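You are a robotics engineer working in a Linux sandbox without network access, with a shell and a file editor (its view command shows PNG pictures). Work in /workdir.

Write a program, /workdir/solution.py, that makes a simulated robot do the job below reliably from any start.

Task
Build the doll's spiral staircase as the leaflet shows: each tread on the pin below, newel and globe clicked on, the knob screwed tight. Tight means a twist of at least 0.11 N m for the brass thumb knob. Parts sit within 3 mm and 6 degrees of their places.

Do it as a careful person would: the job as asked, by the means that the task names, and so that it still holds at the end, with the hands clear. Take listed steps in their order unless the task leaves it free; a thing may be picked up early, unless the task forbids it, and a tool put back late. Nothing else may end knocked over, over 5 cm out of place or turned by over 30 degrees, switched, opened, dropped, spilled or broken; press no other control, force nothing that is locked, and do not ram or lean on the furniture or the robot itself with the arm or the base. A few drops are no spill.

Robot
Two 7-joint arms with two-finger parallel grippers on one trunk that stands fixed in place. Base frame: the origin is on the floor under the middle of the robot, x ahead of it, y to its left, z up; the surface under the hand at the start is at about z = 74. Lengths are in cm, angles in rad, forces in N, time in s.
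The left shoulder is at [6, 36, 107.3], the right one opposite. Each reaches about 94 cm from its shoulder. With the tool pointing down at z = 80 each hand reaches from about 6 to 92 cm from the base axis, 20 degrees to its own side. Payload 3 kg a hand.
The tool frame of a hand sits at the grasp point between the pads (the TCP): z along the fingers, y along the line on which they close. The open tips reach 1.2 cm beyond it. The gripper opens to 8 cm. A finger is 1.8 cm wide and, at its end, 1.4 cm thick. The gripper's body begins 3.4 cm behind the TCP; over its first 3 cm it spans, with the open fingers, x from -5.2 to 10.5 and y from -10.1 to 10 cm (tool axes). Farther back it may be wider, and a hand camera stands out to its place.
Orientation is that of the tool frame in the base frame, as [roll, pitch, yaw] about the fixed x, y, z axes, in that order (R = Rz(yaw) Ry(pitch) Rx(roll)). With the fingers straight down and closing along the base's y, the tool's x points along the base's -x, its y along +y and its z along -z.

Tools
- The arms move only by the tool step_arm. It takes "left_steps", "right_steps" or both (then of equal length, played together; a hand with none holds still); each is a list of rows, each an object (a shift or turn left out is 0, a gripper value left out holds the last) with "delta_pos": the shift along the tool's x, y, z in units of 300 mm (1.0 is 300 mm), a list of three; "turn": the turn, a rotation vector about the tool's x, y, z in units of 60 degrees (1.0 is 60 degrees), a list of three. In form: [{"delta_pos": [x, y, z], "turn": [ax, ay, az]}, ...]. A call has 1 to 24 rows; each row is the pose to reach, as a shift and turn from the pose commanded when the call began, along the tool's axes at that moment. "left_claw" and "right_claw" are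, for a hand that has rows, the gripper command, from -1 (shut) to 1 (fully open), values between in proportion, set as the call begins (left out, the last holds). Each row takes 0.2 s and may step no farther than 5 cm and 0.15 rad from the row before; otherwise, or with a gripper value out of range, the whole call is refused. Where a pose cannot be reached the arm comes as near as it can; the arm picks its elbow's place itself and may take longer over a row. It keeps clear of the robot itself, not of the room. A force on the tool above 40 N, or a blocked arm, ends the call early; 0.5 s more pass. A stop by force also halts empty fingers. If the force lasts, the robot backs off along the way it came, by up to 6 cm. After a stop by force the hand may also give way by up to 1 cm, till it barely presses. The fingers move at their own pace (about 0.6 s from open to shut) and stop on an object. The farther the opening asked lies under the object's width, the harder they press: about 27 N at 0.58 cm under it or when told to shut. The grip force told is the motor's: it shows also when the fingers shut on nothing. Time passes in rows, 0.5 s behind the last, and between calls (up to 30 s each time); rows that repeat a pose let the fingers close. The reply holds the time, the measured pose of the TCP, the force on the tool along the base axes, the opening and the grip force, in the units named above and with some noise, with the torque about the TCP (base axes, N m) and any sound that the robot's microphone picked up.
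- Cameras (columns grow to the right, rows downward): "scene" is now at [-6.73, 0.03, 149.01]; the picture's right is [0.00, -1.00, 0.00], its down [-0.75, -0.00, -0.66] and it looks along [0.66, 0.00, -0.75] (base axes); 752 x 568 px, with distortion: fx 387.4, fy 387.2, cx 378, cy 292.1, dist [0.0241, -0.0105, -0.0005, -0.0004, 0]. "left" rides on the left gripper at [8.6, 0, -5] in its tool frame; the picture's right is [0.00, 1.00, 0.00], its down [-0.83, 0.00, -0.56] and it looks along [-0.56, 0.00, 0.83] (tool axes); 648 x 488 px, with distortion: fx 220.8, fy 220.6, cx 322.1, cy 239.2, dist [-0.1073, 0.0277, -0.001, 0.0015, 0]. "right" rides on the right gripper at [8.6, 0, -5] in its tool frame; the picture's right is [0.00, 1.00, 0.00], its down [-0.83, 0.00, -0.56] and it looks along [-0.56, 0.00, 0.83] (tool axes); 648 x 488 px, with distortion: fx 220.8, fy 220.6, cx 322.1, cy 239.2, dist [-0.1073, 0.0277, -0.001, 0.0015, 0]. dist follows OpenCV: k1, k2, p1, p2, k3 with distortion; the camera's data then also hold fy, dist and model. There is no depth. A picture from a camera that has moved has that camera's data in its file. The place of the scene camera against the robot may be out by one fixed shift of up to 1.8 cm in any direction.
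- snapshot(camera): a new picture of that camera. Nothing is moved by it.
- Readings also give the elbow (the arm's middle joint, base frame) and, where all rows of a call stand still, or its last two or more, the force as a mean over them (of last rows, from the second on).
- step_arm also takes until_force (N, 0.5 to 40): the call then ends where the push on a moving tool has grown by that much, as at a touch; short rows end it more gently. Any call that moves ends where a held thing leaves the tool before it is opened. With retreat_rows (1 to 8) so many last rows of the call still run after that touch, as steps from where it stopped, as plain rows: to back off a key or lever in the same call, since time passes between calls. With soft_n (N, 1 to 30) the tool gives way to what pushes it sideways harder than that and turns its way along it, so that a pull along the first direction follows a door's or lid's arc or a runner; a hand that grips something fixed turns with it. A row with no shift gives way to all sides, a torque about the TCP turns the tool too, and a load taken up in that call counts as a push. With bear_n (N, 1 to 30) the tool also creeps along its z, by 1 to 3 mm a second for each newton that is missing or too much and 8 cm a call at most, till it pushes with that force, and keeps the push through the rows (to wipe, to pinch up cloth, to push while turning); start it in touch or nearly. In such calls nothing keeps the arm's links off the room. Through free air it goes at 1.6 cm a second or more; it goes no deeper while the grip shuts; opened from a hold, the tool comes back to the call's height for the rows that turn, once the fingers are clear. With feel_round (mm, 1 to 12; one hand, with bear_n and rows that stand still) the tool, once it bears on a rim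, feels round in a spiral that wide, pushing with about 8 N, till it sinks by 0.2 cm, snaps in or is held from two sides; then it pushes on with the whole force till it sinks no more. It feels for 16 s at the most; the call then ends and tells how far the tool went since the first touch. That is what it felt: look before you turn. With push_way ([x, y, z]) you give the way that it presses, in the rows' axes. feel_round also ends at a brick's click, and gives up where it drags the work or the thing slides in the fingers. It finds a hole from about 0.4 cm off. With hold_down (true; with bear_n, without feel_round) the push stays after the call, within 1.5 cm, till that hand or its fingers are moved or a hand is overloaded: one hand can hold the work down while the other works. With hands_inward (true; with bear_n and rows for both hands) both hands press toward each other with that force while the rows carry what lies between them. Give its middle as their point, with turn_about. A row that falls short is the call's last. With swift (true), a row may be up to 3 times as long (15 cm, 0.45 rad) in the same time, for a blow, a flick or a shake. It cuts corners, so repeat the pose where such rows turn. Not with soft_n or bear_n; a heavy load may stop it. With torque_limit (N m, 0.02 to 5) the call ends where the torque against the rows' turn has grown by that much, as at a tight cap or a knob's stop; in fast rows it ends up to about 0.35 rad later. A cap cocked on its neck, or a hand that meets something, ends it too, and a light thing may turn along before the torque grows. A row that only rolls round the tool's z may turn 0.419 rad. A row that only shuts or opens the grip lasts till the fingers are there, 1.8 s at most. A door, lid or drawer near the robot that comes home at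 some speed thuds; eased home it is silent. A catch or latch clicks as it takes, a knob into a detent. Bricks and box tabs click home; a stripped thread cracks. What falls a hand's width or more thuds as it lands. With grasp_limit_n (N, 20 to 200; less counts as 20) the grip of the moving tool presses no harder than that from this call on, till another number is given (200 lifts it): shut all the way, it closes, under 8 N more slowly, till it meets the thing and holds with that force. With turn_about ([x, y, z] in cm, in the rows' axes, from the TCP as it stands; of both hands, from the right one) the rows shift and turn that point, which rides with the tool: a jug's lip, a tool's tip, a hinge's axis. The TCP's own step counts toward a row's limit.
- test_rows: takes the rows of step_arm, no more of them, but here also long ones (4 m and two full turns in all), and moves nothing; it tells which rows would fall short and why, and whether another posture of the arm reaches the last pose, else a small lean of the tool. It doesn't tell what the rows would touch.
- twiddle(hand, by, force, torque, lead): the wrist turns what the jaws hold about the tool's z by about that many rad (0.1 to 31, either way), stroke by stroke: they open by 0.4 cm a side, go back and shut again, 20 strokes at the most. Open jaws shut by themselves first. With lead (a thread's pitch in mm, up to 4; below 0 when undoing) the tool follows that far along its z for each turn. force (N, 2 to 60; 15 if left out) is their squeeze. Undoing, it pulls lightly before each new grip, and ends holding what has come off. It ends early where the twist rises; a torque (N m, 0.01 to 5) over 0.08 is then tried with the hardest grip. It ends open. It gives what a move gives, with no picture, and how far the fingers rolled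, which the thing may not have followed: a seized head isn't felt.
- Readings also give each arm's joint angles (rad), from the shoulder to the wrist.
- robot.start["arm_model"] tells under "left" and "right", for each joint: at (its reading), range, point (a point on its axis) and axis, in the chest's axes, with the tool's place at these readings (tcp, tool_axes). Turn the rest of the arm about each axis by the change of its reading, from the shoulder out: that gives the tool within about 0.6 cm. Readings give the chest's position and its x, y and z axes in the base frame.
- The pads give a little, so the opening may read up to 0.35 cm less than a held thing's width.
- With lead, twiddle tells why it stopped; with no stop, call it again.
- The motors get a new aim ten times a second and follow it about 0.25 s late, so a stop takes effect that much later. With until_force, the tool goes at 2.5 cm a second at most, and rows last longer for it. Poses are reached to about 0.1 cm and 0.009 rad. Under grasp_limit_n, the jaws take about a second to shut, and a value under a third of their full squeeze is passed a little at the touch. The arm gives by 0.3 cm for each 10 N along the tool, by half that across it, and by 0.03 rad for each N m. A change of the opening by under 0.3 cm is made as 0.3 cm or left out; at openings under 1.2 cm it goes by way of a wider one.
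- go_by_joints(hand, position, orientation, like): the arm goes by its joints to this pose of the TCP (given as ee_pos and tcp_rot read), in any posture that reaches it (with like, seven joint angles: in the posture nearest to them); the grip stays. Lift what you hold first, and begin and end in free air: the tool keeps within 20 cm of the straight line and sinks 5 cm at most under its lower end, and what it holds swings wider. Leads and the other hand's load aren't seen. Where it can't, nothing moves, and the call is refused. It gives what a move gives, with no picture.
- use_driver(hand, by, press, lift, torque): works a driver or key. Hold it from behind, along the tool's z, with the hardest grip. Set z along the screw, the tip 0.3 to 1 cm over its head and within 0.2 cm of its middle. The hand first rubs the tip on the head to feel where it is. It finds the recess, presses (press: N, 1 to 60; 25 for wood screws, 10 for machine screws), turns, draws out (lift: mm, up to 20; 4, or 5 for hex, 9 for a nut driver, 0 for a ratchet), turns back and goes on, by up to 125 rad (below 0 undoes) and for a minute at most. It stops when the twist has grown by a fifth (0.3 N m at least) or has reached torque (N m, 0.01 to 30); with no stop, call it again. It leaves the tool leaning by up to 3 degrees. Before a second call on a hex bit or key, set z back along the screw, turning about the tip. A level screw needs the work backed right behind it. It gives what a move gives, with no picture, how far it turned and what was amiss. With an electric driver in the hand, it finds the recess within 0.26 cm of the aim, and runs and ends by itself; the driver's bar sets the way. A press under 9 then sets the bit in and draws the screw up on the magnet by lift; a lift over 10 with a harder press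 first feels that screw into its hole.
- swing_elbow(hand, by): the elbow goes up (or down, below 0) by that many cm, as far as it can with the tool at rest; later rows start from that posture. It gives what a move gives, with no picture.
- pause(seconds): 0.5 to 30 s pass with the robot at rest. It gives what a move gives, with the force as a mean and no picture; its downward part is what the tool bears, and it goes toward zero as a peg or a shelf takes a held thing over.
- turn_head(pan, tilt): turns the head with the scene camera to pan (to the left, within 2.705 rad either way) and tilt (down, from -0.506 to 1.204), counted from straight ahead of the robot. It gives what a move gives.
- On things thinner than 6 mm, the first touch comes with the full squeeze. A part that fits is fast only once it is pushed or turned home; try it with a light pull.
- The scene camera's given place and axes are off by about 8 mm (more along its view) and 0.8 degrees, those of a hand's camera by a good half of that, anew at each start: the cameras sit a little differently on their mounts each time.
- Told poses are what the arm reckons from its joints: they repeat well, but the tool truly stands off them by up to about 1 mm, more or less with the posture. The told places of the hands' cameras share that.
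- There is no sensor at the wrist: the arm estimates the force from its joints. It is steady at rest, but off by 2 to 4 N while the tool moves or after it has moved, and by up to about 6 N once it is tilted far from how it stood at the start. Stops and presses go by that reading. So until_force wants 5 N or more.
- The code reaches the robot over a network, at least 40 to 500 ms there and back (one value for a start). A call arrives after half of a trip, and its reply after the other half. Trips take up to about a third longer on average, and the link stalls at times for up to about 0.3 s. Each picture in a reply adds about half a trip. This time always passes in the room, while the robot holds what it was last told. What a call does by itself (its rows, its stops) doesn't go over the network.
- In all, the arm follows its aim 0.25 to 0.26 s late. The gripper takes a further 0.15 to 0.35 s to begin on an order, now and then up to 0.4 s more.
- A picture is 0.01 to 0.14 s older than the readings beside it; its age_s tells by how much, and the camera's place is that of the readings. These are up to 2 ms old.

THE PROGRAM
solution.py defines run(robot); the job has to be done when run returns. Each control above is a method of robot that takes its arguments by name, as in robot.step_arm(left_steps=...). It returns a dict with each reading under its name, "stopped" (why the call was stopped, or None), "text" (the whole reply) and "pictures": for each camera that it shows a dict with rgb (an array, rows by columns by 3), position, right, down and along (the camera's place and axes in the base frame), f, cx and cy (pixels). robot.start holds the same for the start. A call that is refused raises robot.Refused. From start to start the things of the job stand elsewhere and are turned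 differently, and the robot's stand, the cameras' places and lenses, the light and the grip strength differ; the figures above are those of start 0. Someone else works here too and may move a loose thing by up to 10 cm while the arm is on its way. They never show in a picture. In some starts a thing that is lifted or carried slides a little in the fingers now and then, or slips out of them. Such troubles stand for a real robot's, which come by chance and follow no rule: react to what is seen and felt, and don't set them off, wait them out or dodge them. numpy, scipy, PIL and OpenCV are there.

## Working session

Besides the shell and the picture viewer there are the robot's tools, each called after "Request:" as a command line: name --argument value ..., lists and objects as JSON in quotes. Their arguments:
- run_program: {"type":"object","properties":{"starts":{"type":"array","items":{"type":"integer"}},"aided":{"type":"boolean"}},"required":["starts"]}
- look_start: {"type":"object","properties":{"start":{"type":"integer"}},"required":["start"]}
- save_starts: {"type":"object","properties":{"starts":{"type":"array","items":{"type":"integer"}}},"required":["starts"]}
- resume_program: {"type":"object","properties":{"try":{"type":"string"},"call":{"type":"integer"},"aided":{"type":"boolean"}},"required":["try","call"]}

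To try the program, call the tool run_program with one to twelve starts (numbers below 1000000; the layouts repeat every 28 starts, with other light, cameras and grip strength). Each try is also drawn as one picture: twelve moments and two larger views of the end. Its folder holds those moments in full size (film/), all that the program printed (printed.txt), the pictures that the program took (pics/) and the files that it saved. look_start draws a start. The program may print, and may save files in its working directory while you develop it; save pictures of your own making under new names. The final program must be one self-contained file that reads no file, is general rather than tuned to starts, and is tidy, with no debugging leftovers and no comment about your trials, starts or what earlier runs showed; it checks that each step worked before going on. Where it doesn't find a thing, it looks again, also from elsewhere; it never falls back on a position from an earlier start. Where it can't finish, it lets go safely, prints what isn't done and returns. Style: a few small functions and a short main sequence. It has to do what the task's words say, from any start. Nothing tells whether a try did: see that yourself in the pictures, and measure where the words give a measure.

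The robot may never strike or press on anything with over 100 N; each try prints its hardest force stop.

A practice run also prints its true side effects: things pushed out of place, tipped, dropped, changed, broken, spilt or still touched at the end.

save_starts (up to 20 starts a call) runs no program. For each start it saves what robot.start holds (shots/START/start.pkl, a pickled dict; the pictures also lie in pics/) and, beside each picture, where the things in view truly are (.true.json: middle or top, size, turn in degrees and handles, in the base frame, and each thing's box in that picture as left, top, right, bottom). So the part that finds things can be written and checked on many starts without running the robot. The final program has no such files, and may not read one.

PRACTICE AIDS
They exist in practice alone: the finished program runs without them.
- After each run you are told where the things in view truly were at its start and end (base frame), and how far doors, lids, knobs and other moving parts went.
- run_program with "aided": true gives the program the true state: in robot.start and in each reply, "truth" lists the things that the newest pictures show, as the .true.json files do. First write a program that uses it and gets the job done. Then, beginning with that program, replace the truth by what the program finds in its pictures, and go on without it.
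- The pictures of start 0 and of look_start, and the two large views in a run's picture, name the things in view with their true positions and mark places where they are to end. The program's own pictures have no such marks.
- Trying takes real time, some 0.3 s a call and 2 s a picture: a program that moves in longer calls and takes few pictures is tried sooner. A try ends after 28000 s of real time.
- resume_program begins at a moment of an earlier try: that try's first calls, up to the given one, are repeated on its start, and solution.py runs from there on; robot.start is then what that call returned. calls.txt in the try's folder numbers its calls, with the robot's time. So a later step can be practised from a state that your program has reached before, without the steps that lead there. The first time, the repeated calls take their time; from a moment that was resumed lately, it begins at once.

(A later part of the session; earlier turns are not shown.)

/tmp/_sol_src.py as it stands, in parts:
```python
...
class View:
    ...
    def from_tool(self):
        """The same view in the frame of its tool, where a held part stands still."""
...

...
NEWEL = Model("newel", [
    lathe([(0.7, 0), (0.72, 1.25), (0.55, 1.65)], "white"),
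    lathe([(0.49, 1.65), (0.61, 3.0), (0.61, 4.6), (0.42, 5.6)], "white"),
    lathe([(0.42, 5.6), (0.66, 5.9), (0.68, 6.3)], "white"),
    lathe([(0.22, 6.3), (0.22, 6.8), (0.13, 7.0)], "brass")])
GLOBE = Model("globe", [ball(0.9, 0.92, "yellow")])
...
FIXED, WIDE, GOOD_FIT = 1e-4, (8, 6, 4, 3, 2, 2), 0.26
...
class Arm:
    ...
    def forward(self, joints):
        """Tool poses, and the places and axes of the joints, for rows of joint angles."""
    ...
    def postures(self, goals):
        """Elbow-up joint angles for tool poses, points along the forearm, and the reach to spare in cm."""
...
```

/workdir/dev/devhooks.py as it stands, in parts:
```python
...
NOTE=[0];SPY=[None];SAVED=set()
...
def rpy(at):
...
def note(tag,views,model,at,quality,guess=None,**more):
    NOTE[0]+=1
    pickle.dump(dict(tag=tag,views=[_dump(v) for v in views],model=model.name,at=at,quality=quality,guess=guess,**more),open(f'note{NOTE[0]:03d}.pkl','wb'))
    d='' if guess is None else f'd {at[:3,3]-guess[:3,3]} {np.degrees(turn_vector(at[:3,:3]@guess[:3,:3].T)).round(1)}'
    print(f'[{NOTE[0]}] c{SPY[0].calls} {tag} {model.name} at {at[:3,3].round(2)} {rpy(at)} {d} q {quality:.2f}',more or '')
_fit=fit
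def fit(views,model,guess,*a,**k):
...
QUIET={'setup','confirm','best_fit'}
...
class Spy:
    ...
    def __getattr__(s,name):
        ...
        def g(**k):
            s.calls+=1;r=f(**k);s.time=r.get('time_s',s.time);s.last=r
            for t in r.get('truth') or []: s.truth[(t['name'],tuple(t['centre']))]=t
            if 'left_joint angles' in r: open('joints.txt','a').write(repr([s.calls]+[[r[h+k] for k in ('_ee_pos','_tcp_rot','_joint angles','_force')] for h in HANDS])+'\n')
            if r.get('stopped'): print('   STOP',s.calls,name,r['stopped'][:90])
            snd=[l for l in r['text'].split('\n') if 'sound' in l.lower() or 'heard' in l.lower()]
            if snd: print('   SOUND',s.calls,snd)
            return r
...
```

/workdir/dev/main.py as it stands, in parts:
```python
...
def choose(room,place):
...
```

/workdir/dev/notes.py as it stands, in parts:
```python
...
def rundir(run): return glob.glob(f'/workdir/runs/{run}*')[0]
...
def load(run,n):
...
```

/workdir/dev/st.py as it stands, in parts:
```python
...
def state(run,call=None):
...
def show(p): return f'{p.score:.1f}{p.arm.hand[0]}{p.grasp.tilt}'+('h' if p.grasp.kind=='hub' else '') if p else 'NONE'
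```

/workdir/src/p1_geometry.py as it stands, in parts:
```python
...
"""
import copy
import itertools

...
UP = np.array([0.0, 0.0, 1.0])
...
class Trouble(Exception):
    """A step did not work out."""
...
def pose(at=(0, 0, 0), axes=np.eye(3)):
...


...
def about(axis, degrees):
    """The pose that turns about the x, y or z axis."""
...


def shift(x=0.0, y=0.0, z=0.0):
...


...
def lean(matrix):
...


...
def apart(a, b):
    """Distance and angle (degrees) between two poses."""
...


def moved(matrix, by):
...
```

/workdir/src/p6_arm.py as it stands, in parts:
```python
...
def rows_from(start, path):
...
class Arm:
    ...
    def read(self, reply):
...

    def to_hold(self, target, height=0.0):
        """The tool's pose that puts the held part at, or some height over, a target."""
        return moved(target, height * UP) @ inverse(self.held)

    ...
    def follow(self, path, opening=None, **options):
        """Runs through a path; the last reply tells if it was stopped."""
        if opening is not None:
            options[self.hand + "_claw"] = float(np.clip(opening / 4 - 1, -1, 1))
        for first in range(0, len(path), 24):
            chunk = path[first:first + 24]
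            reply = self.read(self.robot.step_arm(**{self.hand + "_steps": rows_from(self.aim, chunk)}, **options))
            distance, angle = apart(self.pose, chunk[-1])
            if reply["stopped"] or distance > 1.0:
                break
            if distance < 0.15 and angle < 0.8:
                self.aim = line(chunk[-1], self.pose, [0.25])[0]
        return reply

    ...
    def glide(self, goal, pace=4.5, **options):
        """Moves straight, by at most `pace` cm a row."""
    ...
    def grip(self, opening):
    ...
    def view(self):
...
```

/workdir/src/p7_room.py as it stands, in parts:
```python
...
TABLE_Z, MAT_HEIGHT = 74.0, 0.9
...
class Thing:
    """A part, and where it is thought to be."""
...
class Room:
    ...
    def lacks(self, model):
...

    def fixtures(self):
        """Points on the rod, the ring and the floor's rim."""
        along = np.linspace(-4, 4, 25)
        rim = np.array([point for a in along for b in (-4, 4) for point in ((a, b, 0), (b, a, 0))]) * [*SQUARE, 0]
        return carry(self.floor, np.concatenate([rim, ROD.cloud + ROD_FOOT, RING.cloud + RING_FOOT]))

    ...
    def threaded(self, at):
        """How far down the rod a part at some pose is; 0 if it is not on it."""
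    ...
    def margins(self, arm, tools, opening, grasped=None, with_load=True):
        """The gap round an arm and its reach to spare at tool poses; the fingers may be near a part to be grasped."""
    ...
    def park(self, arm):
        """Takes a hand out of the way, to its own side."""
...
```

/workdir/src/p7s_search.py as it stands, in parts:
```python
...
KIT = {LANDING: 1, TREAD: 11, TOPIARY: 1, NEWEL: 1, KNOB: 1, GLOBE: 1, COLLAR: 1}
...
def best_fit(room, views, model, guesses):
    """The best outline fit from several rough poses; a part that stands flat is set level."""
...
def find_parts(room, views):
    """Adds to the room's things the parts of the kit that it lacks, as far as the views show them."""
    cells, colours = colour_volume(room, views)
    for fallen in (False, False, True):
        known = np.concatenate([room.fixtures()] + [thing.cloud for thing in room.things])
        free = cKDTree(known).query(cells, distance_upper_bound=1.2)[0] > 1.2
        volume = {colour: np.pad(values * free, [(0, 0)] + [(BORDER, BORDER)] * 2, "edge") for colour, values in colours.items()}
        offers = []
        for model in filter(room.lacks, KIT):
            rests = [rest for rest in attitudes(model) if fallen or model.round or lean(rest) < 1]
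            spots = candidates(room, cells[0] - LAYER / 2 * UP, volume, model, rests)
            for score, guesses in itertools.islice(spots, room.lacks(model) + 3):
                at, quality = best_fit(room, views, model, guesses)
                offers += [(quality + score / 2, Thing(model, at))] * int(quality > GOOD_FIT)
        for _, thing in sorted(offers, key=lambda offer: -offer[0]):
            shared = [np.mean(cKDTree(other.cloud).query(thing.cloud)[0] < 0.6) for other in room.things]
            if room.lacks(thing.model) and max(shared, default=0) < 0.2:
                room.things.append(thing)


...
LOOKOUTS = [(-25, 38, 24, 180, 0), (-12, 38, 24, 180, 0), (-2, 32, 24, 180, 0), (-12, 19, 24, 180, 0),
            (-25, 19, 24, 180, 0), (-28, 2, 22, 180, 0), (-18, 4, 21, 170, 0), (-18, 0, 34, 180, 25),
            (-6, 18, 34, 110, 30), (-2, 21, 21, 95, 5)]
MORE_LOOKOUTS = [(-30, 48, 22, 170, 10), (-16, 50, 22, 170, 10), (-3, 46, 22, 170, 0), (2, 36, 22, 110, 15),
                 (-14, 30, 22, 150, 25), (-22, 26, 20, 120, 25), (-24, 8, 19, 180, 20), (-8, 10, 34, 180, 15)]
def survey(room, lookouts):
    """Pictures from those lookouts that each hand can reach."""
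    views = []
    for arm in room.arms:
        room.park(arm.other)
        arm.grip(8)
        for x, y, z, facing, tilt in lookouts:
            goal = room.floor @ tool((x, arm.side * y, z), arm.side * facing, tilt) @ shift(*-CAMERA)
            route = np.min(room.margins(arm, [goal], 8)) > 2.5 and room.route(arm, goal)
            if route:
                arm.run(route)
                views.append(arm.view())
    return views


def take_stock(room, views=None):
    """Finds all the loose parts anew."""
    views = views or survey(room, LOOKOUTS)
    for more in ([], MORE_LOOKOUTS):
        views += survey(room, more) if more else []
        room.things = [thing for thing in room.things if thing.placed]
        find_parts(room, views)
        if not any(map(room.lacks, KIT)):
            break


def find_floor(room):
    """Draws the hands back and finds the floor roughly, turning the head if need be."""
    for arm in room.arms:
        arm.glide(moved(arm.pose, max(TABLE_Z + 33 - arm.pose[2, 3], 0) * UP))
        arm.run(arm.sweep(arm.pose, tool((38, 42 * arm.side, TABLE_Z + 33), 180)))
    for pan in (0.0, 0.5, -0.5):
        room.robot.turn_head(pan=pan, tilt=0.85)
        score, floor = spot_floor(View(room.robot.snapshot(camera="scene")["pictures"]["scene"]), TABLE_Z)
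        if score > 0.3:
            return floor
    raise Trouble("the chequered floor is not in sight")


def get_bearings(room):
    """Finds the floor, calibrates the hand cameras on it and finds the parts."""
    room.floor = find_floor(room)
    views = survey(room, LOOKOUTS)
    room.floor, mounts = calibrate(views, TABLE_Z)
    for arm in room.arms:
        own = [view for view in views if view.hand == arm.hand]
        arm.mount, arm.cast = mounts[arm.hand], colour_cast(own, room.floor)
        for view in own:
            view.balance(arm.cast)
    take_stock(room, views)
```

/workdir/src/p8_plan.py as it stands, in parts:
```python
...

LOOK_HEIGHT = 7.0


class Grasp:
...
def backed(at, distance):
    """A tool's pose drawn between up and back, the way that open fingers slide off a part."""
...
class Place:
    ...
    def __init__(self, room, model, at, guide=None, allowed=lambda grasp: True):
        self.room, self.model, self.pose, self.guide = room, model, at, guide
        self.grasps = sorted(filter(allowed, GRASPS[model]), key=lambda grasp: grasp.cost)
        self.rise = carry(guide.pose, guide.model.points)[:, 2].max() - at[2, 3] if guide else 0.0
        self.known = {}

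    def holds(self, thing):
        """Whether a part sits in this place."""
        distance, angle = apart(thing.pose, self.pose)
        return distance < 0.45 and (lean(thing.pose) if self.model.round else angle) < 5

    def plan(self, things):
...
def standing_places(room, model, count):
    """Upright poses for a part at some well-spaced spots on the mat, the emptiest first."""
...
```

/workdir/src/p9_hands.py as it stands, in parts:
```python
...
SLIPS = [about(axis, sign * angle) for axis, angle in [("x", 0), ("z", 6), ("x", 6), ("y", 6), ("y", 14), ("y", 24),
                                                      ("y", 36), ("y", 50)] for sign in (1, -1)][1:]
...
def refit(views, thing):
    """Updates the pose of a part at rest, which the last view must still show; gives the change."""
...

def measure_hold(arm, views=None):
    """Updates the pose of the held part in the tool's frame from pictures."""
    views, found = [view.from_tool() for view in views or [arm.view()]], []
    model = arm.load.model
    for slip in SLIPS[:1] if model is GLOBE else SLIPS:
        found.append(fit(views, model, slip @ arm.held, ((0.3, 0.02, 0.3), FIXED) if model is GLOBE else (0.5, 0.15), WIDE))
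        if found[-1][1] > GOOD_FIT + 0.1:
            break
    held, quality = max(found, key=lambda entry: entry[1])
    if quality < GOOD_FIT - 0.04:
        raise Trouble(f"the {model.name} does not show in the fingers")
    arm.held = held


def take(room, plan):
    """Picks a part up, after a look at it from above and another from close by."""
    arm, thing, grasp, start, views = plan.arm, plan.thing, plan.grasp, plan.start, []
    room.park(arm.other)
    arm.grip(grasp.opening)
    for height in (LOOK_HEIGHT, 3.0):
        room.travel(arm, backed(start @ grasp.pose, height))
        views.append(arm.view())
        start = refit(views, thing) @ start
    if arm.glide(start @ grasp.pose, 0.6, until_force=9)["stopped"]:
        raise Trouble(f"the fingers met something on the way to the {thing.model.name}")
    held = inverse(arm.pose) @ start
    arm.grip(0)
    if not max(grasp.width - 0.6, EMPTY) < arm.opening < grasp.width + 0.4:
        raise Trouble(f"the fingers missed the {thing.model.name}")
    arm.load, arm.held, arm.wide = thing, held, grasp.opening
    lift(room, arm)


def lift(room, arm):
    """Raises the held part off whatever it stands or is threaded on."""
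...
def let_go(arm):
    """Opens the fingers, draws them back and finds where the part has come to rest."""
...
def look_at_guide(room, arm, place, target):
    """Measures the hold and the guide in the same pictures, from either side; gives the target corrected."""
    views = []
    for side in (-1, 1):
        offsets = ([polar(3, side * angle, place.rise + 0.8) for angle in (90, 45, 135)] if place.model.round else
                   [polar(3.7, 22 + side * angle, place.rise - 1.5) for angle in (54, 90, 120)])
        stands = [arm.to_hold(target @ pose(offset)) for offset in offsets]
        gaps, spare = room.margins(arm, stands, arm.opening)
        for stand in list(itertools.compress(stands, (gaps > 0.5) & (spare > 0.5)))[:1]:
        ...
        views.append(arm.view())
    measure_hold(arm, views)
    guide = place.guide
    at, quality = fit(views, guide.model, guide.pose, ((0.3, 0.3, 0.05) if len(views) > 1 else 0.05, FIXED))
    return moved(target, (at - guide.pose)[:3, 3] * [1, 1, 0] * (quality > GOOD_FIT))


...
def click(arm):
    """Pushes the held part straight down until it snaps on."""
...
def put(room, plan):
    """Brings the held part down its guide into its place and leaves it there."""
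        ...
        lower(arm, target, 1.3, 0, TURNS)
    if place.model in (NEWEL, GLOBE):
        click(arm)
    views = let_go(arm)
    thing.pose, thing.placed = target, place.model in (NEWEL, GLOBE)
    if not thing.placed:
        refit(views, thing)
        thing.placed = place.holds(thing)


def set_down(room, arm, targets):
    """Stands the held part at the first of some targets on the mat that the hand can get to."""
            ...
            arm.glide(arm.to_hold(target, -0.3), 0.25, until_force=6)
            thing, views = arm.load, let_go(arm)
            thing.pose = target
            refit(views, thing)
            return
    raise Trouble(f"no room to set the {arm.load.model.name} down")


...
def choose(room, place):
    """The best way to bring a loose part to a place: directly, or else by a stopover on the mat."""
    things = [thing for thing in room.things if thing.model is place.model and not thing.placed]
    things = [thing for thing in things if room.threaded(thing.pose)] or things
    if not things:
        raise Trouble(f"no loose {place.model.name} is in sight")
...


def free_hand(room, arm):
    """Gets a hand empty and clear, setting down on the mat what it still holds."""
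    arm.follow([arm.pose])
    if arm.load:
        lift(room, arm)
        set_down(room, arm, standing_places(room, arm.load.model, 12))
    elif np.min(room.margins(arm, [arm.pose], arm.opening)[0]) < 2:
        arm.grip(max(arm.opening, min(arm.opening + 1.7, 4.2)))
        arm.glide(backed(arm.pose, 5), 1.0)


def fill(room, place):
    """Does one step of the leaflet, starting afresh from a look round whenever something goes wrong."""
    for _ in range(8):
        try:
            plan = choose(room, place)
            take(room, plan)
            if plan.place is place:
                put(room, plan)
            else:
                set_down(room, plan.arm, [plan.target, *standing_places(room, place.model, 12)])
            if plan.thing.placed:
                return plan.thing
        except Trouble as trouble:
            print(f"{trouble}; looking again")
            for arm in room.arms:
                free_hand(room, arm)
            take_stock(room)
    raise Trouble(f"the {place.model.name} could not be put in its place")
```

```bash
cd /workdir; python - <<'E'
p='/workdir/src/p9_hands.py';s=open(p).read()
a=s.index("def measure_hold(");b=s.index("def take(")
s=s[:a]+'''def measure_hold(arm, views=None):
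    """Updates the pose of the held part in the tool's frame, and tells if the pictures show it."""
    views, model = [view.from_tool() for view in views or [arm.view()]], arm.load.model
    found = [fit(views, model, arm.held, ((0.4, 0.1, 0.4), 0.005), WIDE)]
    found += [fit(views, model, slip @ arm.held, (0.5, 0.15), WIDE) for slip in SLIPS]
    # The larger a turn in the fingers, the more clearly it has to show.
    held, quality = max(found, key=lambda entry: entry[1] - min(0.005 * apart(entry[0], arm.held)[1], 0.12))
    arm.held = held if quality > 0.2 else arm.held
    return quality > 0.2


'''+s[b:]
s=s.replace('''    measure_hold(arm, views)
    guide = place.guide
''','''    if not measure_hold(arm, views):
        raise Trouble(f"the {place.model.name} does not show in the fingers")
    guide = place.guide
''')
a=s.index("def free_hand(")
s=s[:a]+'''def free_hand(room, arm):
    """Gets a hand empty and clear, setting down what it still holds."""
    with contextlib.suppress(Trouble):
        arm.follow([arm.pose])
        if arm.load:
            lift(room, arm)
            set_down(room, arm, standing_places(room, arm.load.model, 12))
    if arm.load:
        arm.glide(moved(arm.pose, (TABLE_Z - arm.pose[2, 3]) * UP), 0.5, until_force=6)
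        let_go(arm)
    if room.margins(arm, [arm.pose], arm.opening)[0][0] < 1:
        arm.grip(max(arm.opening, arm.wide))
        arm.glide(backed(arm.pose, 5), 1.0)


def fill(room, place):
    """Does one step of the leaflet, starting afresh from a look round whenever something goes wrong."""
    in_doubt = False
    for _ in range(10):
        try:
            if in_doubt:
                for arm in room.arms:
                    free_hand(room, arm)
                take_stock(room, place)
                in_doubt = False
            thing = next((thing for thing in place.loose() if place.holds(thing) and not place.clicks), None)
            thing = thing or bring(room, choose(room, place), place)
            if thing.placed or place.holds(thing) and not place.clicks:
                thing.placed = True
                return thing
        except Trouble as trouble:
            print(f"{trouble}; looking again")
            in_doubt = True
    raise Trouble(f"the {place.model.name} could not be put in its place")
'''
s=s.replace('''            thing = next((thing for thing in place.loose() if place.holds(thing) and not place.clicks), None)
            thing = thing or bring(room, choose(room, place), place)
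            if thing.placed or place.holds(thing) and not place.clicks:
                thing.placed = True
                return thing
''','''            for thing in filter(place.holds, place.loose()):
                thing.placed = True
                return thing
            plan = choose(room, place)
            take(room, plan)
            if plan.place is place:
                put(room, plan)
            else:
                set_down(room, plan.arm, [plan.target, *standing_places(room, place.model, 12)])
''').replace("for _ in range(10):\n        try:","for _ in range(12):\n        try:")
s=s.replace('''    if place.model in (NEWEL, GLOBE):
        click(arm)
    views = let_go(arm)
    thing.pose, thing.placed = target, place.model in (NEWEL, GLOBE)
    if not thing.placed:
        refit(views, thing)
        thing.placed = place.holds(thing)
''','''    if place.model in CLICKING:
        click(arm)
        place.clicked = True
    refit(let_go(arm), thing)
''')
s=s.replace('''            thing, views = arm.load, let_go(arm)
            thing.pose = target
            refit(views, thing)
''','''            thing, views = arm.load, let_go(arm)
            thing.pose = target
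            refit(views, thing)
''')
s=s.replace('''    things = [thing for thing in room.things if thing.model is place.model and not thing.placed]
    things = [thing for thing in things if room.threaded(thing.pose)] or things
''','''    things = [thing for thing in place.loose() if room.threaded(thing.pose)] or place.loose()
''')
s=s.replace('''    refit(let_go(arm), thing)
''','''    views = let_go(arm)
    thing.pose = moved(target, (thing.pose - target)[2, 3] * UP)
    refit(views, thing)
''')
s=s.replace("    arm.load, arm.held, arm.wide = thing, held, grasp.opening\n","    arm.load, arm.held = thing, held\n")
s=s.replace("    room.park(arm.other)\n    arm.grip(grasp.opening)\n    for height","    room.park(arm.other)\n    arm.wide = grasp.opening\n    arm.grip(arm.wide)\n    for height")
open(p,'w').write(s)

p='/workdir/src/p8_plan.py';s=open(p).read()
s=s.replace('''        self.known = {}

    def holds(self, thing):
        """Whether a part sits in this place."""
        distance, angle = apart(thing.pose, self.pose)
        return distance < 0.45 and (lean(thing.pose) if self.model.round else angle) < 5
''','''        self.known, self.clicked = {}, False

    def loose(self):
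        """The parts that could go here."""
        return [thing for thing in self.room.things if thing.model is self.model and not thing.placed]

    def holds(self, thing):
        """Whether a part sits in this place, and has clicked on if it is of that kind."""
        distance, angle = apart(thing.pose, self.pose)
        straight = (lean(thing.pose) if self.model.round else angle) < 5
        return distance < 0.45 and straight and (self.clicked or self.model not in CLICKING)

    def on_the_way(self):
        """Rough poses of a part that was lost on its way down into this place."""
        return [self.pose @ shift(z=height) @ about("z", angle) for height in np.arange(0, self.rise, 0.8)
                for angle in ((0,) if self.model.round else (0, -12, 12))]
''')
s=s.replace("LOOK_HEIGHT = 7.0\n","LOOK_HEIGHT = 7.0\nCLICKING = (NEWEL, GLOBE)\n")
open(p,'w').write(s)

p='/workdir/src/p7s_search.py';s=open(p).read()
s=s.replace('''        for _, thing in sorted(offers, key=lambda offer: -offer[0]):
            shared = [np.mean(cKDTree(other.cloud).query(thing.cloud)[0] < 0.6) for other in room.things]
            if room.lacks(thing.model) and max(shared, default=0) < 0.2:
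                room.things.append(thing)
''','''        for _, thing in sorted(offers, key=lambda offer: -offer[0]):
            room.admit(thing)
''')
a=s.index("def take_stock(");b=s.index("def find_floor(")
s=s[:a]+'''def take_stock(room, place=None, views=()):
    """Finds all the loose parts anew; one may be on its way into a place."""
    views = list(views) or survey(room, LOOKOUTS)
    for more in ([], MORE_LOOKOUTS):
        views += survey(room, more) if more else []
        room.things = [thing for thing in room.things if thing.placed]
        if place:
            at, quality = best_fit(room, views, place.model, place.on_the_way())
            if quality > GOOD_FIT + 0.05 and np.linalg.norm((at - place.pose)[:2, 3]) < 0.6:
                room.admit(Thing(place.model, at))
        find_parts(room, views)
        if not any(map(room.lacks, KIT)):
            break


'''+s[b:]
s=s.replace("    take_stock(room, views)\n","    take_stock(room, views=views)\n")
open(p,'w').write(s)

p='/workdir/src/p7_room.py';s=open(p).read()
s=s.replace('''    def fixtures(self):''','''    def admit(self, thing):
        """Adds a part that was found, unless the kit has no more of them or its room is taken."""
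        shared = [np.mean(cKDTree(other.cloud).query(thing.cloud)[0] < 0.45) for other in self.things]
        if self.lacks(thing.model) and max(shared, default=0) < 0.2:
            self.things.append(thing)

    def fixtures(self):''')
open(p,'w').write(s)

p='/workdir/src/p6_arm.py';s=open(p).read()
s=s.replace('''            reply = self.read(self.robot.step_arm(**{self.hand + "_steps": rows_from(self.aim, chunk)}, **options))
''','''            reply = self.call("step_arm", **{self.hand + "_steps": rows_from(self.aim, chunk)}, **options)
''')
s=s.replace('''    def to_hold(''','''    def call(self, control, **arguments):
        try:
            return self.read(getattr(self.robot, control)(**arguments))
        except self.robot.Refused as refusal:
            raise Trouble(f"the {self.hand} arm refused a move ({refusal})") from refusal

    def to_hold(''')
open(p,'w').write(s)
p='/workdir/src/p1_geometry.py';s=open(p).read()
s=s.replace("import copy\n","import contextlib\nimport copy\n")
open(p,'w').write(s)
E
cat >> dev/main.py <<'E'
QUIET|={'measure_hold'}
_mh=measure_hold
def measure_hold(arm,views=None):
    views=views or [arm.view()];before=arm.held;ok=_mh(arm,views);vs=[v.from_tool() for v in views]
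    w=arm.pose@arm.held
    note('hold',vs,arm.load.model,arm.held,_fit(vs,arm.load.model,arm.held,(.02,.002),(2,))[1],before,w=(w[:3,3]-FLOOR[0][:3,3]).round(2).tolist()+rpy(w).tolist(),g=arm.opening)
    return ok
FLOOR=[None];_fill=fill
def fill(room,place): FLOOR[0]=room.floor;return _fill(room,place)
E
python - <<'E'
p='/workdir/dev/devhooks.py';s=open(p).read()
s=s.replace("""    print(f'[{NOTE[0]}] c{SPY[0].calls} {tag} {model.name} at {at[:3,3].round(2)} {rpy(at)} {d} q {quality:.2f}',more or '')""",
"""    print(f'[{NOTE[0]}] c{SPY[0].calls} {tag} {model.name} '+('' if tag=='hold' else f'at {at[:3,3].round(2)} {rpy(at)} ')+f'{d} q {quality:.2f}',*[f'{k} {v}' for k,v in more.items()])""")
s=s.replace("f'd {at[:3,3]-guess[:3,3]} ","f'd {(at[:3,3]-guess[:3,3]).round(2)} ")
s=s.replace("r['stopped'][:90])","r['stopped'][:24] if 'as much as was asked' in r['stopped'] else r['stopped'][:200])")
open(p,'w').write(s)
E
python dev/build.py devhooks.py main.py
```

```text
(no output)
```

Request:
run_program --starts '[0]'

```text
start 0: the program crashed; ended at 677 s after 377 calls; force stops 0; side effects: none; picture: runs/017_start0/film.png
truly, at the start (base frame, cm): stair tread middle [48.5, 18.1, 78.7], turned -17.0 degrees; stair tread middle [62.2, -34.1, 78.7], turned -79.0 degrees; stair tread middle [49.1, 31.5, 78.7], turned -83.0 degrees; stair tread middle [48.8, -27.2, 78.7], turned 23.0 degrees; stair tread middle [59.2, 20.9, 78.7], turned -105.0 degrees; stair tread middle [58.3, -14.0, 78.7], turned -63.0 degrees; stair tread middle [58.6, 40.5, 78.7], turned 178.0 degrees; stair tread middle [44.2, -38.3, 78.5], turned 64.0 degrees; stair tread middle [68.8, 18.2, 78.7], turned 16.0 degrees; stair tread middle [69.3, -14.6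, 78.7], turned 71.0 degrees; stair tread middle [70.9, 32.4, 78.7], turned 60.0 degrees; wide landing middle [71.6, -33.2, 78.7], turned -109.0 degrees; wooden collar middle [53.3, 4.2, 75.9], turned -150.0 degrees; tiny bay topiary middle [59.3, -24.0, 77.4], turned -22.0 degrees; brass thumb knob middle [59.1, 33.1, 76.2], turned 56.0 degrees; newel post middle [48.8, 1.4, 78.4], turned -90.0 degrees
truly, at the end (base frame, cm): stair tread middle [48.6, 18.1, 78.7], turned -17.0 degrees; stair tread middle [62.2, -34.1, 78.7], turned -79.0 degrees; stair tread middle [49.2, 31.5, 78.7], turned -83.0 degrees; stair tread middle [48.8, -27.2, 78.7], turned 23.0 degrees; stair tread middle [59.3, 20.9, 78.7], turned -105.0 degrees; stair tread middle [60.6, -15.7, 78.7], turned -89.0 degrees; stair tread middle [58.6, 40.5, 78.7], turned 178.0 degrees; stair tread middle [44.3, -38.3, 78.5], turned 64.0 degrees; stair tread middle [68.8, 18.2, 78.7], turned 16.0 degrees; stair tread middle [70.5, -15.8, 78.7], turned 52.0 degrees; stair tread middle [70.9, 32.5, 78.7], turned 60.0 degrees; wide landing middle [71.6, -33.2, 78.7], turned -109.0 degrees; wooden collar middle [53.5, 6.0, 75.9], turned -115.0 degrees; tiny bay topiary middle [72.4, 9.8, 78.8], turned -164.0 degrees; brass thumb knob middle [59.1, 33.1, 76.2], turned 56.0 degrees; newel post middle [57.7, 4.7, 79.8], turned -149.0 degrees

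   STOP 324 step_arm stopped in row 2 (right hand): the arm was blocked; the commanded pose is now the measured one
   TROUBLE c324 the right arm fell short on its way (stopped in row 2 (right hand): the arm was blocked; the commanded pose is now the measured one)
the right arm fell short on its way (stopped in row 2 (right hand): the arm was blocked; the commanded pose is now the measured one); looking again
   STOP 327 step_arm stopped in row 6 (right hand): the arm was blocked; the commanded pose is now the measured one
   TROUBLE c327 the right arm fell short on its way (stopped in row 6 (right hand): the arm was blocked; the commanded pose is now the measured one)
the right arm fell short on its way (stopped in row 6 (right hand): the arm was blocked; the commanded pose is now the measured one); looking again
   STOP 374 step_arm stopped in row 14 (right hand): the arm was blocked; the commanded pose is now the measured one
   TROUBLE c374 the right arm fell short on its way (stopped in row 14 (right hand): the arm was blocked; the commanded pose is now the measured one)
the right arm fell short on its way (stopped in row 14 (right hand): the arm was blocked; the commanded pose is now the measured one); looking again
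   STOP 377 step_arm stopped in row 2 (right hand): the arm was blocked (forearm on something outside); the commanded pose is now the measured one
   TROUBLE c377 the right arm fell short on its way (stopped in row 2 (right hand): the arm was blocked (forearm on something outside); the commanded pose is now the measured one)
the right arm fell short on its way (stopped in row 2 (right hand): the arm was blocked (forearm on something outside); the commanded pose is now the measured one); looking again
   TROUBLE c377 the globe could not be put in its place
Traceback (most recent call last):
  File "solution.py", line 1481, in run
    thing=fill(room,place);save_state(room)
  File "solution.py", line 1497, in fill
    def fill(room,place): FLOOR[0]=room.floor;return _fill(room,place)
                                                     ~~~~~^^^^^^^^^^^^
  File "solution.py", line 1405, in fill
    raise Trouble(f"the {place.model.name} could not be put in its place")
<run_path>.Trouble: the globe could not be put in its place
```

```bash
cd /workdir; cut -c1-220 runs/017_start0/printed.txt | head -70
```

```text
STOCK c50 lacks [] new[48.8, 1.4, 78.6] col[53.3, 4.2, 76.0] top[59.3, -24.0, 77.6] kno[59.1, 33.1, 76.2] tre[59.2, 20.9, 78.8] tre[48.8, -27.2, 78.8] tre[68.8, 18.1, 78.7] tre[58.3, -14.0, 78.8] tre[49.1, 31.5, 78.7] tr
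STATE call 51 time 91.1
floor [65.457  1.967 76.439] -0.02698055156551928
PLAN c51 topiary z0.0 STOPOVER right waist 0 score 2.08 from [ 59.3 -24.   75. ] lean 0 (3s)
[1] c54 refit topiary at [ 59.34 -23.98  75.05] [-0.  -0.   2.4] d [0.02 0.01 0.01] [-0.  0. -0.] q 0.62
[2] c56 refit topiary at [ 59.34 -23.98  75.05] [-0.   0.   2.4] d [-0. -0.  0.] [ 0.  0. -0.] q 0.63
[3] c62 hold topiary d [0.09 0.02 0.07] [-0.2  1.3  0.9] q 0.60 w [-15.52, -9.11, 0.42, -1.3, -0.7, -60.7] g 2.25
   STOP 63 step_arm stopped in row 13 (right
[4] c68 refit topiary at [49.94 -7.08 75.  ] [ -0.  -0. -60.] d [-0.01 -0.05  0.06] [-0. -0. -0.] q 0.67
PLAN c68 topiary z0.0 left waist 0 score 2.08 from [49.9 -7.1 75. ] lean 0 (0s)
[5] c74 refit topiary at [50.   -7.19 75.06] [ -0.  -0. -60.] d [ 0.07 -0.11  0.06] [ 0. -0. -0.] q 0.56
[6] c76 refit topiary at [50.01 -7.17 75.04] [ -0.  -0. -60.] d [ 0.01  0.02 -0.02] [-0. -0.  0.] q 0.55
[7] c82 hold topiary d [-0.05  0.02  0.08] [ 0.3  3.4 -0.9] q 0.44 w [5.58, 10.49, 1.08, -1.8, 2.8, -149.1] g 2.09
[8] c82 look_at_guide ring at [72.48  9.82 76.48] [-0. -0. -0.] d [0.02 0.06 0.04] [-0. -0. -0.] q 0.72
[9] c86 hold topiary d [ 0.18  0.03 -0.02] [-0.3  1.1  0.6] q 0.34 w [6.85, 7.74, 0.03, -0.2, 1.1, -150.7] g 2.09
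[10] c91 refit topiary at [72.48  9.77 76.44] [  -0.   -0. -150.] d [-0.01 -0.05 -0.03] [-0. -0. -0.] q 0.58
STATE call 92 time 172.3
PLAN c92 newel z0.0 left waist 0 score 2.72 from [48.8  1.4 75.1] lean 0 (0s)
[11] c96 refit newel at [48.88  1.43 75.09] [-0.   0.   1.4] d [0.07 0.03 0.02] [-0.  0. -0.] q 0.78
[12] c98 refit newel at [48.87  1.44 75.1 ] [-0.   0.   1.4] d [-0.01  0.01  0.01] [-0.  0.  0.] q 0.76
[13] c103 hold newel d [ 0.02  0.05 -0.02] [ 0.4 -1.3  1.2] q 0.57 w [-8.47, 5.5, 1.7, 0.1, 1.5, 13.7] g 1.12
[14] c103 look_at_guide pin at [57.73  4.57 76.44] [ 0. -0. -0.] d [-0. -0.  0.] [ 0. -0.  0.] q 0.76
   STOP 106 step_arm stopped in row 7 (left h
[15] c107 hold newel d [ 0.09 -0.01 -0.03] [0.1 0.  0. ] q 0.50 w [-7.61, 2.69, 0.94, 0.0, 0.2, 15.0] g 1.12
[16] c109 hold newel d [-0.02 -0.   -0.01] [0. 0. 0.] q 0.56 w [-7.62, 2.68, 2.09, 0.1, 0.1, 15.0] g 1.12
   STOP 111 step_arm stopped in row 12 (left 
[17] c112 hold newel d [ 0.06 -0.02  0.04] [0.1 2.  2.2] q 0.49 w [-7.61, 2.65, 0.24, 0.8, -2.3, 12.9] g 1.12
   SOUND 113 ['heard: snap']
[18] c118 refit newel at [57.88  4.65 76.52] [ 0. -0. 15.] d [ 0.14  0.08 -0.01] [ 0. -0.  0.] q 0.58
STATE call 119 time 221.7
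PLAN c119 globe z6.3 right waist -15 score 1.72 from [44.2 27.9 74.9] lean 0 (1s)
[19] c125 refit globe at [44.05 27.77 74.91] [ 0.   0.  -0.3] d [-0.12 -0.08 -0.01] [-0.  0.  0.] q 0.38
[20] c127 refit globe at [44.06 27.81 74.91] [ 0.   0.  -0.3] d [0.01 0.03 0.  ] [0. 0. 0.] q 0.33
[21] c134 hold globe d [ 0.12 -0.02  0.1 ] [ 0.  0. -0.] q 0.66 w [-7.04, -0.27, 7.64, 0.0, 0.1, -165.0] g 1.53
[22] c134 look_at_guide newel at [57.66  4.55 76.41] [-0.  0. -0.] d [-0.08 -0.02 -0.03] [-0.  0.  0.] q 0.34
[23] c138 hold globe d [ 0.17 -0.   -0.09] [ 0.  0. -0.] q 0.52 w [-7.97, 2.53, 6.35, 0.0, 0.1, -165.0] g 1.53
   SOUND 140 ['heard: snap']
[24] c145 refit globe at [57.96  4.64 82.34] [  -0.    0. -165.] d [0.3  0.08 0.09] [-0.  0.  0.] q 0.38
PLAN c145 globe z6.3 right waist 0 score 1.99 from [58.   4.6 82.3] lean 0 (0s)
[25] c148 refit globe at [57.88  4.57 82.33] [  -0.    0. -165.] d [-0.09 -0.07 -0.01] [ 0.  0. -0.] q 0.56
[26] c150 refit globe at [57.89  4.71 82.34] [  -0.    0. -165.] d [0.01 0.14 0.01] [-0. -0. -0.] q 0.45
[27] c157 hold globe d [ 0.36 -0.04 -0.25] [-0.8 -0.5 -0.2] q 0.63 w [-6.44, -0.34, 7.96, 1.0, 0.2, -149.9] g 1.53
[28] c157 look_at_guide newel at [57.75  4.45 76.44] [ 0.  0. -0.] d [ 0.01 -0.12 -0.  ] [0. 0. 0.] q 0.06
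[29] c161 hold globe d [-0.    0.    0.07] [ 0. -0.  0.] q 0.61 w [-7.79, 2.69, 6.25, -0.1, 0.2, -149.9] g 1.51
   TROUBLE c164 the globe does not click on
the globe does not click on; looking again
   TROUBLE c167 no room to set the globe down
   STOP 168 step_arm stopped in row 10 (right
   STOP 218 step_arm stopped in row 16 (right hand): the arm was blocked (forearm on something outside); the commanded pose is now the measured one
   TROUBLE c218 the right arm fell short on its way (stopped in row 16 (right hand): the arm was blocked (forearm on something outside); the commanded pose is now the measured one)
the right arm fell short on its way (stopped in row 16 (right hand): the arm was blocked (forearm on something outside); the commanded pose is now the measured one); looking again
   STOP 221 step_arm stopped in row 2 (right hand): the arm was blocked; the commanded pose is now the measured one
   TROUBLE c221 the right arm fell short on its way (stopped in row 2 (right hand): the arm was blocked; the commanded pose is now the measured one)
the right arm fell short on its way (stopped in row 2 (right hand): the arm was blocked; the commanded pose is now the measured one); looking again
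   STOP 268 step_arm stopped in row 15 (right hand): the arm was blocked; the commanded pose is now the measured one
   TROUBLE c268 the right arm fell short on its way (stopped in row 15 (right hand): the arm was blocked; the commanded pose is now the measured one)
the right arm fell short on its way (stopped in row 15 (right hand): the arm was blocked; the commanded pose is now the measured one); looking again
   STOP 271 step_arm stopped in row 2 (right hand): the arm was blocked (forearm on something outside); the commanded pose is now the measured one
   TROUBLE c271 the right arm fell short on its way (stopped in row 2 (right hand): the arm was blocked (forearm on something outside); the commanded pose is now the measured one)
the right arm fell short on its way (stopped in row 2 (right hand): the arm was blocked (forearm on something outside); the commanded pose is now the measured one); looking again
   STOP 274 step_arm stopped in row 2 (right hand): the arm was blocked; the commanded pose is now the measured one
   TROUBLE c274 the right arm fell short on its way (stopped in row 2 (right hand): the arm was blocked; the commanded pose is now the measured one)
the right arm fell short on its way (stopped in row 2 (right hand): the arm was blocked; the commanded pose is now the measured one); looking again
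   STOP 321 step_arm stopped in row 15 (right hand): the arm was blocked; the commanded pose is now the measured one
   TROUBLE c321 the right arm fell short on its way (stopped in row 15 (right hand): the arm was blocked; the commanded pose is now the measured one)
the right arm fell short on its way (stopped in row 15 (right hand): the arm was blocked; the commanded pose is now the measured one); looking again
   STOP 324 step_arm stopped in row 2 (right hand): the arm was blocked; the commanded pose is now the measured one
   TROUBLE c324 the right arm fell short on its way (stopped in row 2 (right hand): the arm was blocked; the commanded pose is now the measured one)
the right arm fell short on its way (stopped in row 2 (right hand): the arm was blocked; the commanded pose is now the measured one); looking again
   STOP 327 step_arm stopped in row 6 (right hand): the arm was blocked; the commanded pose is now the measured one
```

View /workdir/runs/017_start0/film.png

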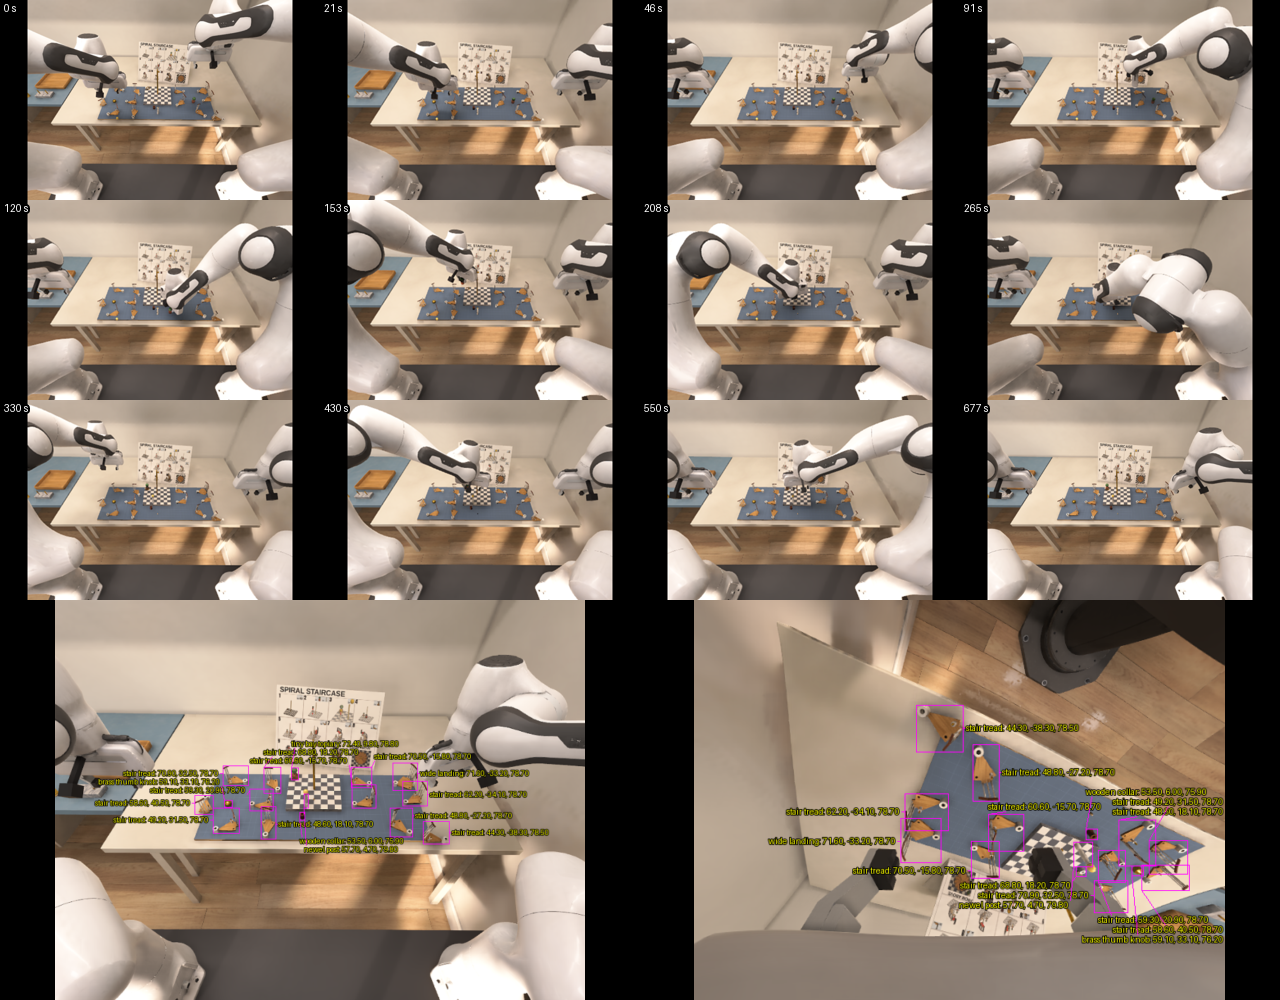

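```bash
cd /workdir; cat > dev/jn.py <<'E'
import sys;sys.path.insert(0,'/workdir/dev')
from st import *
run=sys.argv[1];room=state(run);lo,hi=map(int,sys.argv[2:4]);thr=float(sys.argv[4]) if len(sys.argv)>4 else 0
last=[None,None]
for l in open(rundir(run)+'/joints.txt'):
    r=eval(l)
    for i,arm in enumerate(room.arms):
        p,o,j,f=r[1+i];T=pose(p,Rotation.from_euler('xyz',o).as_matrix())
        if lo<=r[0]<=hi and (last[i] is None or max(apart(T,last[i])[0]/4,apart(T,last[i])[1]/10)>1):
            m,links,sp=arm.postures(T);piv=arm.forward(np.array([j]))[1][0];mp=arm.forward(m)[1][0]
            if np.linalg.norm(piv[3]-mp[3])>thr: print(r[0],arm.hand[0],np.round(p),'real',np.round(j,2),'model',m[0].round(2),'elbow',piv[3].round(),'d',(piv[3]-mp[3]).round(),'sp %.1f'%sp[0])
            last[i]=T
if thr==0: print(room.arms[1].limits.T)
E
python dev/jn.py 017 50 222 | grep -v " l "
```

```text
51 r [ 63. -10.  92.] real [ 0.14  0.47  0.33  1.86 -0.29  0.9  -0.86] model [ 0.26  0.45  0.19  1.86 -0.21  0.89 -0.91] elbow [ 27. -30. 132.] d [ 1. -1. -0.] sp 16.2
53 r [ 59. -24.  85.] real [ 0.01  0.36  0.21  2.23 -0.13  0.56 -0.52] model [ 0.12  0.36  0.1   2.23 -0.06  0.55 -0.57] elbow [ 25. -34. 134.] d [ 0. -1. -0.] sp 10.5
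55 r [ 59. -24.  81.] real [ 0.03  0.46  0.18  2.22 -0.17  0.48 -0.48] model [ 0.13  0.45  0.09  2.22 -0.08  0.47 -0.55] elbow [ 27. -34. 132.] d [ 0. -1. -0.] sp 10.7
60 r [50. -7. 80.] real [ 0.16  0.48  0.38  2.27 -0.43  0.45 -1.21] model [ 0.34  0.45  0.22  2.28 -0.25  0.43 -1.33] elbow [ 27. -30. 132.] d [ 1. -2. -0.] sp 9.8
67 r [50. -7. 85.] real [ 0.09  0.35  0.47  2.3  -0.28  0.54 -1.33] model [ 0.31  0.32  0.26  2.31 -0.14  0.52 -1.43] elbow [ 23. -31. 134.] d [ 1. -2. -0.] sp 9.4
69 r [ 39. -41. 105.] real [-0.41 -0.7   0.25  2.74  0.18  1.09 -0.38] model [-0.07 -0.69 -0.07  2.75 -0.05  1.08 -0.18] elbow [ -6. -28. 137.] d [ 1.  7. -0.] sp 2.8
123 r [43. 27. 87.] real [-1.44 -0.94  2.34  1.52  0.54  0.82  0.82] model [ 0.79  0.78  0.36  1.52 -0.65  0.85  1.46] elbow [  8.  -7. 121.] d [-15.   8.  -3.] sp 7.7
124 r [43. 28. 83.] real [-1.48 -1.02  2.39  1.46  0.54  0.78  0.85] model [ 0.82  0.87  0.33  1.45 -0.67  0.82  1.49] elbow [  9.  -6. 119.] d [-15.   7.  -3.] sp 7.3
126 r [44. 28. 79.] real [-1.51 -1.1   2.42  1.43  0.58  0.74  0.84] model [ 0.84  0.94  0.29  1.42 -0.69  0.77  1.5 ] elbow [ 10.  -5. 116.] d [-15.   7.  -3.] sp 7.1
131 r [57.  7. 86.] real [-1.77 -0.71  2.47  1.91  0.6   0.48  0.11] model [ 0.51  0.58  0.2   1.92 -0.5   0.46  0.83] elbow [ 16. -12. 127.] d [-10.  11.  -2.] sp 14.0
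133 r [58.  2. 86.] real [-1.82 -0.65  2.47  2.    0.64  0.44 -0.03] model [ 0.44  0.52  0.18  2.02 -0.46  0.39  0.73] elbow [ 17. -14. 128.] d [-9. 11. -2.] sp 13.0
144 r [57.  4. 91.] real [-1.69 -0.59  2.35  2.    0.58  0.52  0.06] model [ 0.44  0.44  0.23  2.01 -0.42  0.48  0.73] elbow [ 14. -14. 130.] d [-9. 11. -2.] sp 13.9
147 r [58.  5. 91.] real [-1.85 -0.66  2.41  1.75  0.54  0.94  0.08] model [ 0.4   0.54  0.3   1.77 -0.2   0.86  0.53] elbow [ 18. -14. 128.] d [-8. 11. -2.] sp 14.6
151 r [58.  5. 84.] real [-1.9  -0.78  2.48  1.75  0.62  0.83  0.04] model [ 0.42  0.66  0.27  1.77 -0.25  0.74  0.55] elbow [ 19. -12. 125.] d [-9. 11. -2.] sp 14.5
154 r [56.  7. 86.] real [-1.86 -0.74  2.48  1.74  0.57  0.86 -0.15] model [ 0.44  0.63  0.3   1.77 -0.25  0.78  0.34] elbow [ 18. -12. 126.] d [-9. 11. -2.] sp 14.5
156 r [59.  2. 86.] real [-1.93 -0.73  2.47  1.78  0.59  0.85 -0.26] model [ 0.38  0.61  0.26  1.8  -0.21  0.76  0.23] elbow [ 20. -14. 127.] d [-8. 11. -2.] sp 15.3
172 r [58.  5. 91.] real [-1.82 -0.68  2.37  1.73  0.56  0.96 -0.18] model [ 0.4   0.54  0.3   1.75 -0.21  0.88  0.28] elbow [ 18. -14. 128.] d [-9. 11. -2.] sp 14.1
174 r [ 38. -42. 106.] real [-2.39  1.03  2.34  2.69 -0.69  1.37  0.43] model [-0.09 -0.71 -0.08  2.74 -0.07  1.11 -0.12] elbow [ -8. -57. 128.] d [  1. -21.  -8.] sp 2.9
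198 r [ 49. -36.  96.] real [-1.88  0.53  1.86  2.55 -0.68  0.88  0.5 ] model [-0.   -0.17 -0.    2.59  0.    0.71  0.  ] elbow [  9. -52. 136.] d [  0. -16.  -4.] sp 5.1
200 r [ 62. -36.  95.] real [-1.17  0.52  1.24  2.12 -0.61  0.94  0.42] model [-0.    0.18  0.    2.16  0.    0.8   0.  ] elbow [ 20. -49. 133.] d [  0. -13.  -3.] sp 11.7
202 r [ 72. -30.  95.] real [-0.73  0.75  1.02  1.69 -0.7   1.11  0.5 ] model [ 0.05  0.46  0.04  1.73 -0.02  0.95  0.11] elbow [ 29. -47. 128.] d [  2. -13.  -4.] sp 13.8
204 r [ 62. -17.  95.] real [-0.73  0.59  1.16  2.   -0.66  0.99  0.76] model [ 0.18  0.27  0.16  2.04 -0.05  0.84  0.37] elbow [ 26. -44. 132.] d [  4. -12.  -4.] sp 13.5
206 r [ 49. -17.  95.] real [-1.28  0.4   1.7   2.44 -0.55  0.83  0.81] model [ 0.2  -0.06  0.22  2.47  0.02  0.73  0.41] elbow [ 17. -44. 137.] d [  5. -11.  -2.] sp 7.0
208 r [46. -0. 93.] real [-0.44  0.43  1.2   2.22 -0.55  0.83  1.12] model [ 0.37  0.17  0.36  2.25 -0.09  0.74  0.8 ] elbow [ 24. -36. 135.] d [ 7. -7. -2.] sp 10.3
210 r [56. -0. 92.] real [-0.3   0.65  1.02  1.93 -0.68  0.96  0.87] model [ 0.35  0.38  0.29  1.97 -0.15  0.82  0.54] elbow [ 30. -36. 130.] d [ 6. -9. -4.] sp 14.6
212 r [ 53.   2. 102.] real [-0.22  0.73  1.09  1.54 -0.31  1.54  0.91] model [0.33 0.46 0.33 1.55 0.12 1.5  0.62] elbow [ 31. -34. 128.] d [ 6. -7. -4.] sp 10.2
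214 r [ 61. -11. 102.] real [-0.24  0.76  1.09  1.48 -0.84  1.81 -0.32] model [ 0.35  0.48  0.22  1.53 -0.41  1.59 -0.57] elbow [ 32. -35. 128.] d [ 6. -8. -4.] sp 9.8
216 r [ 64. -11.  92.] real [-0.53  0.91  1.19  1.77 -0.98  1.23 -0.5 ] model [ 0.26  0.46  0.18  1.84 -0.2   0.91 -0.93] elbow [ 33. -43. 124.] d [  7. -14.  -8.] sp 16.0
218 r [ 41. -38. 104.] real [-2.17  0.96  2.23  2.67 -0.76  1.29  0.39] model [-0.02 -0.59 -0.02  2.73 -0.04  1.   -0.2 ] elbow [ -2. -59. 130.] d [  3. -23.  -9.] sp 3.1
[[-2.862 -1.728 -2.862  0.105 -2.862 -0.576 -3.648]
 [ 2.862  1.728  2.862  3.037  2.862  3.124  2.077]]
```

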